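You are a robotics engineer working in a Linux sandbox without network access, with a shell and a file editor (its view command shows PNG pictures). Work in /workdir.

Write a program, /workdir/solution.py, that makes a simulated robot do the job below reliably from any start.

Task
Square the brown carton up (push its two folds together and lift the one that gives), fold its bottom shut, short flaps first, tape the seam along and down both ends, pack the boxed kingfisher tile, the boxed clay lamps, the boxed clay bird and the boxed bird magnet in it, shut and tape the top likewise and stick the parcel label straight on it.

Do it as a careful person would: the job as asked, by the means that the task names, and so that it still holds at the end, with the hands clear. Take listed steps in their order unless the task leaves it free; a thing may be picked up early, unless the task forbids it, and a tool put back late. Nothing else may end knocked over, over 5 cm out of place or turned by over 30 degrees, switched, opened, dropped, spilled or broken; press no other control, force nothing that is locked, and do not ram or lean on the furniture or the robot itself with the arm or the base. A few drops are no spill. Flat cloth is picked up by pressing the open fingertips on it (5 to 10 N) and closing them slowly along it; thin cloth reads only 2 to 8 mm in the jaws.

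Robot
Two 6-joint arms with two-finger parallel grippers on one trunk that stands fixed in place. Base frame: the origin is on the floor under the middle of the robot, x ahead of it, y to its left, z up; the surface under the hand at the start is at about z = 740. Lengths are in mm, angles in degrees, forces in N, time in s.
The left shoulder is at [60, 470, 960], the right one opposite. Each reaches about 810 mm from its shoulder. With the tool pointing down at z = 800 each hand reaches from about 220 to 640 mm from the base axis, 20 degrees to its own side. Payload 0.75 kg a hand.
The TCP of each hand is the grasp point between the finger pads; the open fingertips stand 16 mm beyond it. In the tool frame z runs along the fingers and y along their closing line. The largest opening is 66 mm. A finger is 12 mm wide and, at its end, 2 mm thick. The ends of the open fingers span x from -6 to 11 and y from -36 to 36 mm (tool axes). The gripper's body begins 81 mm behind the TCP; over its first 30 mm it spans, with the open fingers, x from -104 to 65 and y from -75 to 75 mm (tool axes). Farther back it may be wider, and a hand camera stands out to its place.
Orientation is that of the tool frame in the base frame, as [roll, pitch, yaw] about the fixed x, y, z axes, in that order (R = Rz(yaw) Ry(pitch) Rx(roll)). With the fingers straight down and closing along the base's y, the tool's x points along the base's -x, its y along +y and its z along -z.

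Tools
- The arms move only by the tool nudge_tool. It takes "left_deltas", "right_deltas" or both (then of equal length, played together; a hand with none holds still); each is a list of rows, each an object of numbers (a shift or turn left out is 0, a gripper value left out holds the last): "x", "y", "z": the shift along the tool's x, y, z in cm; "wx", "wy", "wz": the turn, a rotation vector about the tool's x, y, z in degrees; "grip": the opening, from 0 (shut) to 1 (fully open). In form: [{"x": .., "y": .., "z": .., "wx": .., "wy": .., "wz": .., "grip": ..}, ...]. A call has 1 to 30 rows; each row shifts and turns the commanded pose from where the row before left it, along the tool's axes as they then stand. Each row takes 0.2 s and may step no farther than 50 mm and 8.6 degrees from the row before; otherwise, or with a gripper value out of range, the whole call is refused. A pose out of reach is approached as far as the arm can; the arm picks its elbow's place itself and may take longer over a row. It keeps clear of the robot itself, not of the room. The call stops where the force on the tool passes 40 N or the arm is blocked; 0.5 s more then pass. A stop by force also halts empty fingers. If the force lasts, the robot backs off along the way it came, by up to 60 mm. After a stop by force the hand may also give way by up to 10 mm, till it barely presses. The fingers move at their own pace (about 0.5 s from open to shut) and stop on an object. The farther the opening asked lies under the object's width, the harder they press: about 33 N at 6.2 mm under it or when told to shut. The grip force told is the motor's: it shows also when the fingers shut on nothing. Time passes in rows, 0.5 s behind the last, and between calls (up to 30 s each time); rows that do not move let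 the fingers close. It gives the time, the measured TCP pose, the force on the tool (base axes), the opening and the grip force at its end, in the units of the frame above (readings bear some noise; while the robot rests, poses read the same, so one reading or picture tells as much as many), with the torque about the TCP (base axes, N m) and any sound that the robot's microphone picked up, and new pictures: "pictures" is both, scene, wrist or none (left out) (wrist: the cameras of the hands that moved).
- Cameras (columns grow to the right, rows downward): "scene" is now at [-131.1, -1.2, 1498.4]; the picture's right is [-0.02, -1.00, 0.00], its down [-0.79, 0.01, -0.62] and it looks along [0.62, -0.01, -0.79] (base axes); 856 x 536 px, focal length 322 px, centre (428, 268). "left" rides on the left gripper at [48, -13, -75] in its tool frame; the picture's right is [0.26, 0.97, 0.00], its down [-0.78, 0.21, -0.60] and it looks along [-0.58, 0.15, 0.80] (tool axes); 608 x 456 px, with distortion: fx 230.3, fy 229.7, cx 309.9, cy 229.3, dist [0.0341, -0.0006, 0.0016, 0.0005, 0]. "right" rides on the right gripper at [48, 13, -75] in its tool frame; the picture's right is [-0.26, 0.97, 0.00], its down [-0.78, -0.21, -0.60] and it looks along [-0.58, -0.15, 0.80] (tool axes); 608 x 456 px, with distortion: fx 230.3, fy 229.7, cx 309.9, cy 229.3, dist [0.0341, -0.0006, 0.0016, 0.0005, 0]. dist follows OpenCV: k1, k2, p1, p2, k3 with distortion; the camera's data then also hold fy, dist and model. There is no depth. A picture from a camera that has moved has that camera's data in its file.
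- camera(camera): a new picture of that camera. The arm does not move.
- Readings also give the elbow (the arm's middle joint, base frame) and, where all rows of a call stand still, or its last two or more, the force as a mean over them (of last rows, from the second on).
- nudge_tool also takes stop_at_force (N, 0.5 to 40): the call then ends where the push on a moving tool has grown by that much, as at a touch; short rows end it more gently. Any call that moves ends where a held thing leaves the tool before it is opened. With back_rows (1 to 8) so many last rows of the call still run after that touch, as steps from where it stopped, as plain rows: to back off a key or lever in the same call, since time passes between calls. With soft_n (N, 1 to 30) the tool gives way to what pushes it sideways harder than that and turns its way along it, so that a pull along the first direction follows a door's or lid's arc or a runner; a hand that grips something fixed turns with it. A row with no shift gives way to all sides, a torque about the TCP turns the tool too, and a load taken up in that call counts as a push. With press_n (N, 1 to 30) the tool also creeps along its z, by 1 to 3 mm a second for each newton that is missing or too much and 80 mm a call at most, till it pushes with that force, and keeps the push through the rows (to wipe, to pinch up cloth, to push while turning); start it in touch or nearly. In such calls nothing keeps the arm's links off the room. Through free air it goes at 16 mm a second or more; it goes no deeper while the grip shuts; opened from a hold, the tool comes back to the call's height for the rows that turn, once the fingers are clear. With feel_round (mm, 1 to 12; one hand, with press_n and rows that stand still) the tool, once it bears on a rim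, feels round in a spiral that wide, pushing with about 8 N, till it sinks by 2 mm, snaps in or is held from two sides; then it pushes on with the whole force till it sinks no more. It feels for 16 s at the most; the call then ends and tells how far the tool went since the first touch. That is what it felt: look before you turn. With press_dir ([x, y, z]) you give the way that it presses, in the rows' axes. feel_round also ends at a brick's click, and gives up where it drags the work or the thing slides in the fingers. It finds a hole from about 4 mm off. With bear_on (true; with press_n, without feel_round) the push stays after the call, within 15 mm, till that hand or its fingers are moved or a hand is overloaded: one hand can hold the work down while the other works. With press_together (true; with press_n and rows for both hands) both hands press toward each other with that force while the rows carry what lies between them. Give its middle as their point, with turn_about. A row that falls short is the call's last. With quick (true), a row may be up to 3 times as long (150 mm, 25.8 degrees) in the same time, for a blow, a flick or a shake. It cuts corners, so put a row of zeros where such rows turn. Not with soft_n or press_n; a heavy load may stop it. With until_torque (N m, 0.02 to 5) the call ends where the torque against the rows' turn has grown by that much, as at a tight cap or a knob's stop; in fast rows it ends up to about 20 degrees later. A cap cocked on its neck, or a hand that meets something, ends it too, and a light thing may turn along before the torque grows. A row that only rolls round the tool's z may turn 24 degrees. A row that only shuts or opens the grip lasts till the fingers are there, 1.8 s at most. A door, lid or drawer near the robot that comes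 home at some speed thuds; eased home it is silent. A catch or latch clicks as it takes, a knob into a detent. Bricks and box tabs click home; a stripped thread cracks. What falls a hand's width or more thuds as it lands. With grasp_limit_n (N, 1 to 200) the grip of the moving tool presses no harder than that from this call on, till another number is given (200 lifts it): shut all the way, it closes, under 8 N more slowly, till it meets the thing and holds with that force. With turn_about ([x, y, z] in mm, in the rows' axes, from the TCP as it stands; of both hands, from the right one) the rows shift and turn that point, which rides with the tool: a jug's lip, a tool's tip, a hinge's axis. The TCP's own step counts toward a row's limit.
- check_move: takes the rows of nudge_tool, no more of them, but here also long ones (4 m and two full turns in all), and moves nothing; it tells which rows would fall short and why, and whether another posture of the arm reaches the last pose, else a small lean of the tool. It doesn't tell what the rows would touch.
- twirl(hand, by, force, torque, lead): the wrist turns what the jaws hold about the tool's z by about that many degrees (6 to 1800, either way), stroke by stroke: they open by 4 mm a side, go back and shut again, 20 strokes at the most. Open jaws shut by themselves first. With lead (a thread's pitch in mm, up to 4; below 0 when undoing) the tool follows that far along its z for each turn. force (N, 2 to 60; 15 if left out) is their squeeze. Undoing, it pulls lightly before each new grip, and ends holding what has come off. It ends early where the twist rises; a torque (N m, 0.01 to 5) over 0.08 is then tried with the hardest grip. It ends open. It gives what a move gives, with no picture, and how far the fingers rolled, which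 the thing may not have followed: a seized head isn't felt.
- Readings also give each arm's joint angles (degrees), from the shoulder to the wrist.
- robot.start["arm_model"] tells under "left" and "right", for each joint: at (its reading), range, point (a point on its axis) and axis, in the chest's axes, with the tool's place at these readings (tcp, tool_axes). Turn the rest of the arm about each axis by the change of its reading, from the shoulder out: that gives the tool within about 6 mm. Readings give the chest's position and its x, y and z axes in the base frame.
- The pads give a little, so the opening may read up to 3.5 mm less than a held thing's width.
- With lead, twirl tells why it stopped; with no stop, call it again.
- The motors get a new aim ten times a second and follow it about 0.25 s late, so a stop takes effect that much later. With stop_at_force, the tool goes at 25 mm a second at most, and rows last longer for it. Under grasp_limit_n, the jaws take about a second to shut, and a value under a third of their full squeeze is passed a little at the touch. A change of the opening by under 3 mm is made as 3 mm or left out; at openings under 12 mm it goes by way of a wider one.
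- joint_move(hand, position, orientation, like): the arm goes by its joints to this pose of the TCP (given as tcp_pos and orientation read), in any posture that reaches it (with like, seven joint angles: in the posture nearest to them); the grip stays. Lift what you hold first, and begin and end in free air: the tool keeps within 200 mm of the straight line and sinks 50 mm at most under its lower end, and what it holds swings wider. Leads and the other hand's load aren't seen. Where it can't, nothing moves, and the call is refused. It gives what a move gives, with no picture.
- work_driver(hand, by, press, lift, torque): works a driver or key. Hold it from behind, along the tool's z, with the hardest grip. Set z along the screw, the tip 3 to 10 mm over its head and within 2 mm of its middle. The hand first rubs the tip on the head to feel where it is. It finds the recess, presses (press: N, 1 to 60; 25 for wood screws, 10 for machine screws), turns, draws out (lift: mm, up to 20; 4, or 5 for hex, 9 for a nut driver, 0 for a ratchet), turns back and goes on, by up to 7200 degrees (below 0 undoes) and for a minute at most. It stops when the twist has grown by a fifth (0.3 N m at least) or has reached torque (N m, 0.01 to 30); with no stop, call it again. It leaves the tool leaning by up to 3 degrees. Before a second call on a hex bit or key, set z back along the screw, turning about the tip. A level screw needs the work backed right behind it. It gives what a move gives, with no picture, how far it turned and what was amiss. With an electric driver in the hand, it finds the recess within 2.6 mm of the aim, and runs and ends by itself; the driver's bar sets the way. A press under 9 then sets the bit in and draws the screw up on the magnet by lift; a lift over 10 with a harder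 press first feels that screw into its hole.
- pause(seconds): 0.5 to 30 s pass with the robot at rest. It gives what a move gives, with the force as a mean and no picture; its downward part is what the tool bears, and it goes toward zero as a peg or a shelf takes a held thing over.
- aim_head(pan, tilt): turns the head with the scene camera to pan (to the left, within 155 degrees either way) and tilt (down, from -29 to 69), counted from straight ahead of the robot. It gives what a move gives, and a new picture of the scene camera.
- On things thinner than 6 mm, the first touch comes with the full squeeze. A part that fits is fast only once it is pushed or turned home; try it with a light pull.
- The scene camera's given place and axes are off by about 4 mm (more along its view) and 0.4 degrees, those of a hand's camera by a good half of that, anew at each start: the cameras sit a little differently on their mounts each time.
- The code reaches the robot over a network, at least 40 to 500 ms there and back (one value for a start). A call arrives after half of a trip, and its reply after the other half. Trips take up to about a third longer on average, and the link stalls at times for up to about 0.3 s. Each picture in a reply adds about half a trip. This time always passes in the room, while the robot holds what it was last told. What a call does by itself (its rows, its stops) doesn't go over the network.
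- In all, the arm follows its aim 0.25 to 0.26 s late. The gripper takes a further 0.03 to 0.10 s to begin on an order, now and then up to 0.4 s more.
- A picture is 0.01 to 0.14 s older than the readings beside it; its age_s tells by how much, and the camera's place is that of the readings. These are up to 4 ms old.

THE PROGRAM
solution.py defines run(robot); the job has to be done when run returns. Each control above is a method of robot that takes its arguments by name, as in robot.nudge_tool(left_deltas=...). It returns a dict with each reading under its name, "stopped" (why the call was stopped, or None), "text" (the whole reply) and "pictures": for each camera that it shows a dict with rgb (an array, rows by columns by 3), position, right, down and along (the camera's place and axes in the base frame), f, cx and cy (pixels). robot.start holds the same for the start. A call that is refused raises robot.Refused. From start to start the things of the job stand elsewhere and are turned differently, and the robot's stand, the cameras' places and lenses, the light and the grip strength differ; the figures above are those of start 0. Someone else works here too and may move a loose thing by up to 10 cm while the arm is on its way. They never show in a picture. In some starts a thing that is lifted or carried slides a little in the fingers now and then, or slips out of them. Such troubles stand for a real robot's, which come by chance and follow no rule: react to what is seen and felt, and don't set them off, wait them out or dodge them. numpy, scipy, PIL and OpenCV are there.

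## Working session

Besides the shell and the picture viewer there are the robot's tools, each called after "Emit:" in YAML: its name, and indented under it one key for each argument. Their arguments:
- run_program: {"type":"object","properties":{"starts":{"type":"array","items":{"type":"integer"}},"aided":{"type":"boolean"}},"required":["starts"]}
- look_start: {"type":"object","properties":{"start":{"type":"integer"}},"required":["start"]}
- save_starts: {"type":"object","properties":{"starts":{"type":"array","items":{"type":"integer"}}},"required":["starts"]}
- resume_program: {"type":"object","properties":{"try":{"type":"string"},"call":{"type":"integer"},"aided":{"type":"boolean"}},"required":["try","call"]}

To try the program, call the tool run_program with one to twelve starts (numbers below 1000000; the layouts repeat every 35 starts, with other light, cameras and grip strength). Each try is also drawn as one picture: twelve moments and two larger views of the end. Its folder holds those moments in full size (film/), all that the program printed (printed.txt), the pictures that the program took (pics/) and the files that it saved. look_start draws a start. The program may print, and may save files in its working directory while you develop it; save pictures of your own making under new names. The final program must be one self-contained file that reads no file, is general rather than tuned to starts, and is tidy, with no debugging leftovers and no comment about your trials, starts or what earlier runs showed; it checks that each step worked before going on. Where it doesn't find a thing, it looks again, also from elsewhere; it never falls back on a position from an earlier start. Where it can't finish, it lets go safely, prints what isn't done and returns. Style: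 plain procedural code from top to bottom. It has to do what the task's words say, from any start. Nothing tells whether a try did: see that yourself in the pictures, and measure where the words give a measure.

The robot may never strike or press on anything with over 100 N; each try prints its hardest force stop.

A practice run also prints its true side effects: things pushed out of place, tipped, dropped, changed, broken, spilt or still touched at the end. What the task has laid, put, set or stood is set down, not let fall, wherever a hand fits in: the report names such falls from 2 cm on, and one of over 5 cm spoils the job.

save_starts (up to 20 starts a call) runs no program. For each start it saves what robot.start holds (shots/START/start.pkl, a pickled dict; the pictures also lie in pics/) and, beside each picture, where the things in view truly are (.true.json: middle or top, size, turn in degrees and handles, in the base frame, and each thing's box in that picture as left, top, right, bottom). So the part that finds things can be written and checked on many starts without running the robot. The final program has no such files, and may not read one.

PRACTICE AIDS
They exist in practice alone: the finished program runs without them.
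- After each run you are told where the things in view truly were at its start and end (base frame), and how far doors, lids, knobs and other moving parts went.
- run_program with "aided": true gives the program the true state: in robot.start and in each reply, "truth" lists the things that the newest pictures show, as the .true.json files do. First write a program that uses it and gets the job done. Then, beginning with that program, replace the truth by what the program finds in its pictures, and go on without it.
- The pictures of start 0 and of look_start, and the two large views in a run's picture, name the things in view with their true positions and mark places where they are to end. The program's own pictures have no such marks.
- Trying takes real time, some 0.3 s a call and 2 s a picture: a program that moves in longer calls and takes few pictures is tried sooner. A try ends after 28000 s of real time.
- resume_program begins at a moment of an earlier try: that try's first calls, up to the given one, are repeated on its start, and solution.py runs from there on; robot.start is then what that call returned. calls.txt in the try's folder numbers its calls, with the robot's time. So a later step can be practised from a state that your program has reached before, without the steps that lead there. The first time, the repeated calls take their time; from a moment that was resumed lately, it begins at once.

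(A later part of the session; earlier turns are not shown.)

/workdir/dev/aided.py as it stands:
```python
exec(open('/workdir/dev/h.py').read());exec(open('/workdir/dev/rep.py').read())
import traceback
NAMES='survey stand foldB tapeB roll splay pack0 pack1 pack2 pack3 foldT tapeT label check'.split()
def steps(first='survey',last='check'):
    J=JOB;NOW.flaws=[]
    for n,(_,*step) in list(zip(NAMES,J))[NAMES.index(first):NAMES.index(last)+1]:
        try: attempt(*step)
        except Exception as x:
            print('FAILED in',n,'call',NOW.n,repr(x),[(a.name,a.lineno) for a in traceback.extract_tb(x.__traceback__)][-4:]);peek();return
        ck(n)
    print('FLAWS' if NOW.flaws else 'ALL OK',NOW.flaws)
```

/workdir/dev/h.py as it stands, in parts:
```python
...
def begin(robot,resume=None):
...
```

```bash
cd /workdir; sed -n 420,839p src/e_steps.py
```

```text
    raise Failed("the carton could not be moved")


def turn_round():
    """Turn the shut carton till its other end is to the right."""
    place = np.array([tape_place()[0][0], work_place()[1]])
    shift_carton(place, -135)
    carry_level(place, -225, (27, 35, 22), WIDE)
    NOW.box.az += 180
    find_carton()


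def roll_carton(stance):
    """Roll the carton a quarter turn away from the robot: most of it in the air, the rest over its edge."""
    box, first = NOW.box, stance == "on its side"
    before, after = (118.75, 78.5) if first else (78.5, 60.0)  # the hands' height over the table
    goal = np.r_[roll_place()[0] if first else work_place()[0], roll_place()[1], TABLE]

    def stations():
        start = box.middle - lid()[2] * 7.75 * (not first)
        way = [(start + Z * before, box.az, 35), (start + Z * (before + 15), box.az, 35)]
        for roll, gap in ((18, 8), (35, 8), (52, 8), (70, 1), (80, 0), (90, -4)):
            share, landed = min(roll / 52, 1), max(roll, 70)
            place = start + (goal - X * (before - before * sin(landed) + after * cos(landed)) - start) * share
            way.append((place + Z * (before * cos(roll) + after * sin(roll) + gap), box.az + (-90 - box.az) * share, 35 - min(roll, 75)))
        return way

    carry_clasped(stations, [(sway, tilt) for tilt in ((28, 35, 42, 48) if first else (42, 48, 36, 54)) for sway in (0, -8, 8, -15, 15)])
    NOW.box = carton_state(goal[:2] + [7.75 * first, 0], -90, stance)
    find_carton()


# ---------------------------------------------------------------- the tape gun

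def grip_gun(axes, middle):
    """Note how the gun lies in the right hand."""
    NOW.held = SimpleNamespace(axes=axes, middle=middle)
    ARM["right"].load_at, ARM["right"].push_at = middle + axes @ GUN_WEIGHT_AT, middle + axes @ GUN_ROLLER


def gun_pitch():
    """The angle by which the gun's head has sunk from the tool's x toward its z."""
    return azimuth(NOW.held.axes[[0, 2], 0])


def pivot_gun_to(pitch):
    """Note that the gun has turned between the pads."""
    change = rot_y(gun_pitch() - pitch)
    grip_gun(change @ NOW.held.axes, change @ NOW.held.middle)


def gun_at(point, axes, own):
    return at(point, axes @ NOW.held.axes.T, NOW.held.middle + NOW.held.axes @ own)


def gun_over_board(up):
    return gun_at(NOW.gun.middle + Z * up - X * min(up, 50) * 0.2, rot_z(NOW.gun.az), np.zeros(3))


def gun_way_round():
    """Poses that lead the gun from over its place to where it hangs beside the carton."""
    level = rot_y(-49) @ np.diag([1, -1, -1.0])
    return [(np.array(place, float), rot_z(az) @ rot_y(dip) @ level.T)
            for place, az, dip in ((np.r_[NOW.gun.middle[:2] - [38, 17], 1000], -10, 40), ([400, -250, 1060], -80, 50), ([440, -230, 1090], -148, 75))]


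def hanging(rise):
    """The right arm's joint angles with the gun hanging and the fingers rising by an angle."""
    return posture("right", (np.array([490, -220, 1110.0]), tool(rot_z(30) @ X * cos(rise) + Z * sin(rise), x=-Z)))


def take_gun():
    """Take the gun by its handle, and let it swing in a light grip till it stands square to the fingers."""
    arm, axes = ARM["right"], rot_y(-47) @ np.diag([1, -1, -1.0])
    grip_gun(axes, -axes @ GUN_GRIP)
    arm.push_at = np.zeros(3)

    def hover():
        high = [q for q in inverse("right", gun_over_board(120)) if q[4] > 0]
        if not high:
            raise Failed("the gun is out of reach")
        if np.linalg.norm(aim("right")[0] - gun_over_board(55)[0]) > 25:
            travel(right=high[0], grip={"right": 42})
        go(right=gun_over_board(55))

    close_in(hover, find_gun)
    go(right=[gun_over_board(35), gun_over_board(0)], speed=45)
    settle("right", own=np.zeros(3), within=1.5)
    jaws(right=0)
    if not 17 < opening("right") < 28:
        raise Failed("the right hand missed the gun")
    arm.holds, arm.load, NOW.gun_place = "gun", GUN_WEIGHT, NOW.gun_place or pose_of(NOW.gun)
    go(right=shifted("right", Z * 70), speed=50)
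    pivot_gun_to(49)
    go(right=[shifted("right", Z * 70)] + gun_way_round())
    rise = 12
    swing(right=hanging(rise))
    for _ in range(4):
        jaws(8, right=0)
        call("pause", seconds=2)
        jaws(right=0)
        pivot_gun_to(22 - rise if rise == 12 else 3)
        find_held_gun()
        if gun_pitch() < 6:
            break
        rise = min(rise + gun_pitch() - 2, 45)
        swing(right=hanging(rise))


def return_gun():
    """Let the gun swing back to how it was taken, and lay it where it lay."""
    note(NOW.gun, NOW.gun_place)
    if gun_pitch() < 40:
        swing(right=hanging(0))
        jaws(8, right=0)
        swing(right=hanging(-30))
        go(right=forward("right", hanging(-72)), spin=25)
        jaws(right=0)
        pivot_gun_to(49)
        go(right=gun_way_round()[::-1], rest=0)
    go(right=gun_over_board(120))
    find_held_gun()
    go(right=gun_over_board(25))
    ARM["right"].load = 1.5
    go(right=gun_over_board(-1), speed=40)
    jaws(right=42)
    ARM["right"].holds, ARM["right"].load, NOW.gun_place = None, 0.0, None
    go(right=[gun_over_board(55), gun_over_board(135)])


def hold_flaps():
    """Press both long flaps down with the open left fingers, toward the near end of the seam."""
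    def route(tilt):
        top, e, _ = lid()
        return [at(top - e * 55 + Z * up, leaning(-e, tilt)) for up in (90, 55, 25, 0)]

    def hover():
        _, first, tilt = roomiest("left", (35, 45, 28), route, 10)
        travel(left=first, grip={"left": 66})
        return tilt

    ARM["left"].push_at = TIP
    poses = route(close_in(hover, find_carton, 10))
    go(left=poses[:2])
    go(left=poses[2], speed=40)
    go(left=poses[3], speed=30, push={"left": -Z * 15})
    NOW.box.flaps[:] = 90


def rolling(along, up, lean):
    """The right hand's pose with the roller at a place along the seam and over the top, and the handle leaning ahead."""
    top, e, m = lid()
    return gun_at(top - e * along + Z * up - m, turn(m * -lean) @ np.column_stack([-Z, e, -m]), GUN_ROLLER)


def roll(*places, push=(0, 0), **options):
    """Lead the roller through places with a push (ahead, up). The left hand bears against it."""
    e = lid()[1]
    go(aim("left"), [rolling(*place) for place in places], push={"left": e * push[0] * 0.4 - Z * 16, "right": -e * push[0] + Z * push[1]}, **options)


def roll_on_wall(side, places):
    """Press the roller on an end wall and lead it through places (up, lean). It sinks as far as the gun pries the jaws."""
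    def liftable(up, lean):
        too_far = np.linalg.norm((rolling(along, up, lean)[0] - SHOULDER["right"])[:2]) > GUN_REACH
        return liftable(up, lean - side * 2) if too_far and abs(lean) > 46 else (up, lean)

    along, snug = side * (LONG + 13.75), opening("right")
    places = [liftable(*place) for place in places]
    roll((along + side * 10, *places[0]), speed=100)
    settle("right", own=ARM["right"].push_at)
    roll((along, *places[0]), push=(-side * 6, 0), speed=30, rest=3)
    for push, (up, lean) in zip((9, 10, 10, 10), places + places[-1:]):
        roll((along, up + 10 * np.clip(opening("right") - snug, 0, 2.5), lean), push=(-side * push, -side * 1.5), speed=25)
    roll((along + side * 3, *places[-1]), speed=25)


def lay_tape():
    """Roll the tape up one end, along the seam and down the other end, and cut it."""
    wall, roller = LONG + 13.75, ARM["right"].push_at
    roll((-wall - 50, 60, -15), (-wall - 40, 10, -40), speed=100)
    watch_taping()
    roll_on_wall(-1, [(-44, -52), (-26, -54), (-8, -56)])
    roll((-wall - 2, 22, -45), speed=60)
    watch_taping()
    for along in (-92, -72, -52):
        roll((along - 15, 28, -25), (along, 26, -5), speed=60)
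        roll((along, 12, -3), push=(0, -7), speed=40)
        if np.linalg.norm(miss("right", roller)) < 11:
            break
    roll((-10, 12, -3), push=(0, -7), speed=40)
    if np.linalg.norm(miss("right", roller)) > 20:
        raise Failed("the roller did not run along the seam")

    top, e, m = lid()
    aside = leaning(rot_z(35) @ m, 40, -90)
    go(left=shifted("left", Z * 30), push={"left": 0 * Z}, speed=60)
    ARM["left"].push_at = own = finger_back("left")
    go(left=[at(top + m * 85 - e * 50 + Z * 40, aside, own), at(top + m * 55 + Z * 12, aside, own)], grip={"left": 0})
    go(left=at(top + m * 55, aside, own), push={"left": -Z * 16}, speed=40)
    watch_taping()

    roll((97, 12, -3), push=(0, -7), speed=40)
    roll((97, 20, -3), speed=40)
    roll((wall + 4, 18, 30), speed=60)
    watch_taping()
    high = max(45, PLATFORM[1] + 93 - top[2])
    roll_on_wall(1, [(up, min(78, 10.6 + np.degrees(np.arccos((high - up) / 182.6)))) for up in (-8, -26, -44)])
    roll(*[(wall + 1 + max(0, 24.5 * cos(lean) - 10.5 * sin(lean) - 12), -48, lean) for lean in (45, 36, 28, 20)], speed=25, spin=20)
    NOW.box.taped = True
    roll((wall + 40, -40, 30), (wall + 50, 50, 10), (0, 70, 0), speed=90)
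    go(left=shifted("left", Z * 30), push={"left": 0 * Z}, speed=60)
    go(left=shifted("left", Z * 40 + m * 50 + Y * 60))


def tape_seam(place):
    """Tape the folded flaps, put the gun back, turn the carton square at a place, and look the tape over.

    The roller presses best on the end where it begins, so if the other end has stayed bare the carton is turned round.
    """
    box = NOW.box
    for passes_left in (2, 1, 0):
        if not box.taped:
            shift_carton(*tape_place(), 0.4)
            hold_flaps()
            take_gun()
            lay_tape()
            return_gun()
            find_carton()
        shift_carton(place, -90)
        last_end, seam, first_end = taped_parts()
        if last_end and seam and first_end:
            return
        if seam and not passes_left:
            NOW.flaws.append("tape both ends of a seam")
            return
        box.taped = False
        if first_end and not last_end:
            turn_round()
    raise Failed("the tape does not cover the seam")


# ---------------------------------------------------------------- the goods

def plan_setting(name, grip):
    """How to set a good into the carton with a grip (fingertips and tool axes, in the good's axes); None if out of reach."""
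    size, (along, across), (top, e, m) = NOW.goods[name].size, GOODS[name].place, lid()
    walls, floor, options = dotted(carton_faces(NOW.box)), np.r_[(top + e * along + m * across)[:2], TABLE + (7 if along else 3.5)], []
    for flip, roll, pitch in itertools.product((90, -90), (0, 7, 13), (0, 8, -8, 16, -16)):
        axes = turn(m * -roll * np.sign(along)) @ turn(e * pitch) @ rot_z(NOW.box.az + flip)
        rest = at(floor + Z * (2 + np.abs(axes[2]) @ size / 2) + axes @ grip[0], axes @ grip[1])
        options.append((min(hand_clearance(rest, size[1] + 7, walls), 6) - (roll + abs(pitch)) / 8, rest, flip))
    inward = -unit(e * along + m * across)
    for _, rest, flip in sorted(options, key=lambda item: -item[0])[:12]:
        poses = [(rest[0] + Z * up + inward * off, rest[1]) for up, off in ((170, 28), (55, 12), (0, 0))]
        spare, first = room("left", poses)
        if spare > 6:
            return SimpleNamespace(poses=poses, first=first, middle=floor + Z * size[2] / 2, az=NOW.box.az + flip)
    return None


def taking(good, grip):
    """The poses over a good and at it."""
    return [at(good.middle + rot_z(good.az) @ grip[0] + Z * up, rot_z(good.az) @ grip[1]) for up in (140, 50, 0)]


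def plan_taking(name):
    """The grip for a good, the opening to take it with and the joint angles to begin at."""
    good, (_, width, height), options = NOW.goods[name], NOW.goods[name].size, []
    others, carton = loose_points(name), dotted(carton_faces(NOW.box), 10)
    for flip, tilt, shift, depth, spare in itertools.product((0, 180), (0, 14, -14, 28, -28), (0, 10, -10), (min(height - 9, 20), 12), (20, 10)):
        grip = np.array([shift, 0, height / 2 - depth]), rot_z(flip) @ rot_y(tilt) @ np.diag([-1, 1, -1.0])
        pose, wide = taking(good, grip)[2], min(66, width + spare)
        if margin(posture("left", pose)) > 6:
            clear = min([hand_clearance(pose, wide, others), 4] + [hand_clearance((pose[0] + Z * up, pose[1]), wide, carton) - 4 for up in (0, 40, 80)])
            merit = clear * 2 - abs(tilt) / 4 - abs(shift) / 6 + depth / 3 + (wide - width) / 3
            options.append((merit, grip, wide, clear))
    for _, grip, wide, clear in sorted(options, key=lambda item: -item[0]):
        spare, first = room("left", taking(good, grip))
        if spare > 5 and plan_setting(name, grip):
            log("take", name, "clear %.0f" % clear)  # DEV
            return grip, wide, first
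    raise OutOfReach("the " + name + " is out of reach")


def take_good(name):
    """Lift a good, and note the grip on it."""
    def hover():
        grip, wide, first = plan_taking(name)
        travel(first, lookout("right", lid()[0]), grip={"left": wide, "right": 66})
        go(left=taking(good, grip)[1])
        ARM["left"].taken = first, taking(good, grip)[2]
        return grip

    good, ARM["left"].push_at = NOW.goods[name], np.zeros(3)
    good.grip = close_in(hover, lambda: find_good(name))
    poses = taking(good, good.grip)
    go(left=(poses[2][0] + Z * (good.size[2] / 2 - good.grip[0][2] + 8), poses[2][1]), speed=80)
    settle("left")
    go(left=poses[2], speed=30)
    if miss("left")[2] > 5:
        raise Failed("a finger landed on the " + name)
    settle("left")
    jaws(12, left=0)
    if not holds_good(name):
        raise Failed("the left hand missed the " + name)
    ARM["left"].holds = name
    go(left=poses[0], speed=110)


def set_good(name):
    """See how a good lies in the fingers, and set it down in the carton."""
    def hover():
        plan = plan_setting(name, good.grip)
        if plan is None:
            raise OutOfReach("the " + name + " cannot be set into the carton")
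        travel(plan.first, lookout("right", lid()[0]))
        return plan

    good = NOW.goods[name]
    close_in(hover, lambda: max(find_carton(movable=["right"]), find_held_good(name)), 12)
    plan = hover()
    go(left=plan.poses[1], speed=100)
    settle("left")
    go(left=plan.poses[2], speed=40)
    jaws(left=good.size[1] + 7)
    ARM["left"].holds, good.middle, good.az = None, plan.middle, plan.az
    go(left=plan.poses[1::-1], speed=100)
    find_packed(name)


def pack(name):
    """Bring a good into the carton from wherever it is."""
    if ARM["left"].holds is None and not in_carton(NOW.goods[name].middle):
        within_reach(take_good, name)
    if ARM["left"].holds:
        within_reach(set_good, name)
    if not in_carton(NOW.goods[name].middle):
        raise Failed("the " + name + " is not in the carton")
    NOW.packed[name] = NOW.goods.pop(name)


# ---------------------------------------------------------------- the label

def take_label():
    """Pinch the end that the feeder holds out and draw the label off."""
    def pose(option, back, up):
        along = rot_z(NOW.label.az) @ X
        return at(NOW.label.middle - along * (38 + back) + Z * up, tool(along * cos(option[0]) - Z * sin(option[0]), y=option[1] * Z))

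    def route(option):
        return [pose(option, *place) for place in ((45, 35), (45, 0), (0, 0), (110, 30))]

    def hover():
        poses, first, NOW.pinch = roomiest("right", [(pitch, side) for pitch in (30, 38, 45, 52, 60, 24) for side in (-1, 1)], route, 14)
        travel(right=first, grip={"right": 8 + 38 * sin(NOW.pinch[0])})
        go(right=poses[1])
        ARM["right"].taken = first, poses[2]

    ARM["right"].push_at = TIP
    close_in(hover, find_label)
    poses = route(NOW.pinch)
    go(right=poses[1])
    settle("right")
    go(right=poses[2], speed=40)
    settle("right")
    jaws(20, right=0)
    ARM["right"].holds = "label"
    go(right=poses[3], speed=45)
    swing(right=np.clip(nearest("right", pose(NOW.pinch, 110, 170), ARM["right"].q), JOINT_LOW + 5, JOINT_HIGH - 5))


def stick_label():
    """Lay the label lengthwise on the near half of the top, far end first, and press it on."""
    def place():
        top, e, m = lid()
        return top - m * 32, e

    def laying(pitch, twist=0, aside=0):
        middle, e = place()
        e = rot_z(twist) @ e
        middle, rotation = middle - cross(Z, e) * aside, tool(-e * cos(pitch) - Z * sin(pitch), y=NOW.pinch[1] * Z)
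        arc = [(pitch + 12, 45)] + [(a, 0) for a in np.linspace(pitch + 12, 0, 4)]
        poses = [at(middle - e * (57 - 99 * cos(a)) + Z * (max(99 * sin(a) + 3, 3 + 14 * sin(pitch)) + up), rotation) for a, up in arc]
        return poses + [at(middle + e * back + Z * up, rotation) for back, up in ((52, 6), (85, 6), (130, 60))]

    def dab(along, up):
        middle, e = place()
        return at(middle - e * along + Z * up, leaning(-e, 30))

    def press(along):
        go(left=[dab(along, 14)], push={"left": 0 * Z}, speed=80, rest=0)
        go(left=dab(along, 0), push={"left": -Z * 7}, speed=30, rest=4)

    def release():
        go(left=shifted("left", Z * 14), push={"left": 0 * Z}, speed=60, rest=0)

    def hover():
        _, first, pitch = roomiest("right", (30, 38, 45), laying, 10)
        travel(room("left", [dab(110, 90), dab(43, 0)])[1], first, grip={"left": 46})
        return pitch

    ARM["left"].push_at = TIP
    pitch = close_in(hover, lambda: find_carton(movable=["left"]), 10)
    poses = laying(pitch, *find_held_label())
    go(right=poses[0])
    settle("right")
    go(right=poses[1:5], speed=45)
    press(43)
    release()
    press(12)
    jaws(right=8)
    ARM["right"].holds = None
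    go(right=poses[5:7], speed=30)
    go(right=poses[7])
    for along in (-16, -44):
        release()
        press(along)
    release()
    go(left=dab(110, 90))
```

```bash
cd /workdir; cat dev/h.py; echo ------; cat dev/rep.py; cat tmp/alldry.sh
```

```text
# dev harness: loads src/*.py into this namespace, logs calls, saves state for resume
import glob as _g, pickle, os, sys, time, copy
for _f in sorted(_g.glob('/workdir/src/*.py')): exec(compile(open(_f).read(),_f,'exec'))
np.set_printoptions(precision=1,suppress=True,linewidth=220)
_call=call;_play=play
VERB=[False]
def _save():
    d={k:v for k,v in NOW.__dict__.items() if k not in('robot','views')}
    with open('states.pkl','ab') as f: pickle.dump((NOW.n,d,ARM),f)
def call(name,**k):
    r=_call(name,**k);NOW.n+=1
    for t in r.get('truth',[]) or []: NOW.T[t['name']]=dict(t,n=NOW.n)
    NOW.read.pop('truth',None)
    if 'out of reach' in r['text']: print('%3d'%NOW.n,'SHORT',[l for l in r['text'].split('\n') if 'out of reach' in l])
    if 'sound' in r['text'].lower() and VERB[0]: print([l for l in r['text'].split('\n') if 'sound' in l.lower()])
    if r.get('stopped'): print('%3d'%NOW.n,'STOPPED',r['stopped'][:150])
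    if name!='nudge_tool': _save()
    return r
def play(paths,**k):
    ok=_play(paths,**k);_save()
    if VERB[0]: print('%3d'%NOW.n,' | '.join('%s tip %s miss %s F %s g %.1f'%(h[0],where(h,ARM[h].push_at),miss(h,ARM[h].push_at),force(h),opening(h)) for h in paths))
    return ok
_jaws=jaws
def jaws(*a,**k):
    _jaws(*a,**k);_save()
def begin(robot,resume=None):
    wake(robot);NOW.n=0;NOW.T={t['name']:dict(t,n=0) for t in robot.start.get('truth',[]) or []}
    NOW.read.pop('truth',None);NOW.read.pop('arm_model',None)
    if resume:
        f=open('/workdir/runs/%s/states.pkl'%resume[0],'rb');got=None
        try:
            while True:
                d=pickle.load(f)
                if d[0]==resume[1]: got=d
        except EOFError: pass
        NOW.__dict__.update(got[1]);ARM.update(got[2]);_save()
        for a in ARM.values(): a.__dict__.setdefault('holds',None)
        NOW.box.__dict__.setdefault('taped',False)
        for k,v in dict(edge_height=8.6,gun_place=None,packed={},flaws=[]).items(): NOW.__dict__.setdefault(k,v)
        for k,g in list(getattr(NOW,'goods',{}).items()):
            if not hasattr(g,'way'): NOW.goods[k]=good_state(k,np.r_[g.middle[:2],BOARD],g.az)
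def ck(name=''):
    _save();print('%s:%d'%(name,NOW.n),end=' ');log('== CK',name,'t',NOW.read['time'])
def peek(cam='scene'):
    r=call('camera',camera=cam);T=r.get('truth',[]) or []
    sh=lambda n:n.replace('brown carton ','').replace(' bottom flap','B').replace(' top flap','T').replace('front','f').replace('back','b').replace('left','l').replace('right','r').replace(' wall','W')
    print('%3d'%NOW.n,'LOOK',cam[0],' '.join('%s=%g'%(sh(t['name']),t['now']) for t in sorted(T,key=lambda t:t['name']) if 'now' in t and abs(t['now'])>0.5),*['C %s yaw %g tilt %g'%(np.array(t['centre']).astype(int),t['yaw'],t['tilt']) for t in T if t['name']=='brown carton'])
    return r['pictures'][cam]
def known(st):
    off={1:([-.17,-.18,.33,.58,-.76,-2.51],[-.28,.16,-.02,.76,-.75,1.62]),7:([.23,-.41,.49,.01,-2.1,-2.93],[-.73,.25,-.22,1.34,-.15,-.79])}[st]
    for h,o in zip(HANDS,off): ARM[h].offset=np.array(o);rebase(h)
------
# dev reports: compare vision with truth (if aided), dump views for offline work
import inspect
def log(*a):
    with open('log.txt','a') as f: print('%3d'%NOW.n,*a,file=f)
def dump(kind,V,**extra):
    out=[]
    for i,v in enumerate(V):
        f='v%03d_%d_%s.png'%(NOW.n,i,v.name);cv2.imwrite(f,v.rgb[:,:,::-1]);w=SimpleNamespace(**{k:x for k,x in vars(v).items() if k not in('hsv','free','layers')});w.rgb=f;out.append(w)
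    with open('looks.pkl','ab') as f: pickle.dump(dict(n=NOW.n,kind=kind,views=out,truth=copy.deepcopy(NOW.T),prior=copy.deepcopy({k:getattr(NOW,k,None) for k in('box','gun','held','packed','goods','label','origin','pinch')}),**extra),f)
def fresh(n):
    t=NOW.T.get(n);return t if t and t['n']>NOW.n-4 else None
def report(thing,match=None):
    st=[f.function for f in inspect.stack()[1:4]];who=[f for f in st if f.startswith(('find_','check_','watch_'))][0]
    if match is None:
        sh=lambda n:n[13:].replace(' bottom flap','B').replace(' top flap','T').replace('front','f').replace('back','b').replace('left','l').replace('right','r').replace(' wall','W')
        return log('   flaps',thing.flaps,' '.join('%s=%.0f'%(sh(n),t['now']) for n,t in sorted(NOW.T.items()) if 'now' in t and fresh(n) and abs(t['now'])>1.5 and n[13:] not in('back wall','right wall')))
    (p,R),q=match;az=azimuth(R[:,0]);name=None
    if hasattr(thing,'stance'): name='brown carton'
    else:
        c=[(np.linalg.norm(np.array(t['centre'])-p),n) for n,t in NOW.T.items() if 'centre' in t and n.startswith(('boxed','blue tape','parcel')) or n=='brown carton']
        if c: name=min(c)[1]
    t=NOW.T.get(name);err=''
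    if t:
        c=np.array(t['centre'],float)
        if getattr(thing,'stance','') in('bottom up','upright'): m=rot_z(t['yaw']+90)@X;c=min((c+s*m*WIDE for s in(1,-1)),key=lambda x:np.linalg.norm((x-p)[:2]))
        err='%s err %s %.1f tilt %.0f%s'%(name[-6:],(p-c)[:2],wrap(az-t['yaw'],90),t['tilt'],'' if fresh(name) else ' stale')
    log(who,getattr(thing,'stance',''),'sh%d'%thing.shear if hasattr(thing,'shear') else '','w %.2f (%.2f)'%(worth(match),q[0]),'at',p[:2].astype(int),'%.0f'%az,'moved',(p-thing.middle)[:2].round().astype(int),'%.0f'%wrap(az-thing.az),err)
    if who!='find_all': dump(who,NOW.views,thing=copy.deepcopy(thing),match=match)
def report_gun(found):
    s='';T=fresh('blue tape gun')
    if T:
        p,R=where('right');w=R.T@(np.array(T['centre'])-np.array(T['handles'][0]));s='true %.1f'%azimuth(w[[0,2]])
    log('held gun w %.2f pitch %.1f'%(found,gun_pitch()),s,'grip',-NOW.held.axes.T@NOW.held.middle,'g',opening('right'));dump('held gun',NOW.views)
def report_good(name,grip,seen,found):
    log('held',name,'w %.2f'%found,'slid',seen[0]-grip[0],turn_of(grip[1].T@seen[1]),'g',opening('left'));dump('held good',NOW.views,name=name,grip=list(grip))
def report_label(match,across,off):
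    t=fresh('parcel label');p,R=where('right');log('held label w %.2f twist %.1f aside %.1f'%(worth(match),np.degrees(np.arcsin(match[0][1][:,0]@across)),off@across),'err',t and (match[0][0]-np.array(t['centre']),t['yaw'],t['tilt']),'box az %.1f'%NOW.box.az);dump('held label',NOW.views)
def trouble():
    import traceback
    x=sys.exc_info()[1];print('\n%d MISHAP'%NOW.n,x,[(a.name,a.lineno) for a in traceback.extract_tb(x.__traceback__) if 'e_steps' in a.filename][-2:])
_find_all=find_all
def find_all(views):
    dump('survey',views);log('calib px %.2f n %d'%(NOW.calibration[0],len(NOW.calibration[1])),[NOW.error[h][6:] for h in HANDS]);NOW.calibration=None;_find_all(views)
python3 tmp/dry.py $(seq 0 2 34) > tmp/d0.txt & python3 tmp/dry.py $(seq 1 2 34) > tmp/d1.txt; wait; cat tmp/d0.txt tmp/d1.txt | sed 's/\[[- 0-9.]*\]//2g' | sort -n  | cut -c1-130
```

```bash
cd /workdir; cat > solution.py <<'E'
exec(open('/workdir/dev/aided.py').read())
def run(robot):
    begin(robot);steps()
E
rm -rf tmp/src_077; cp -r src tmp/src_077
```

```text
(no output)
```

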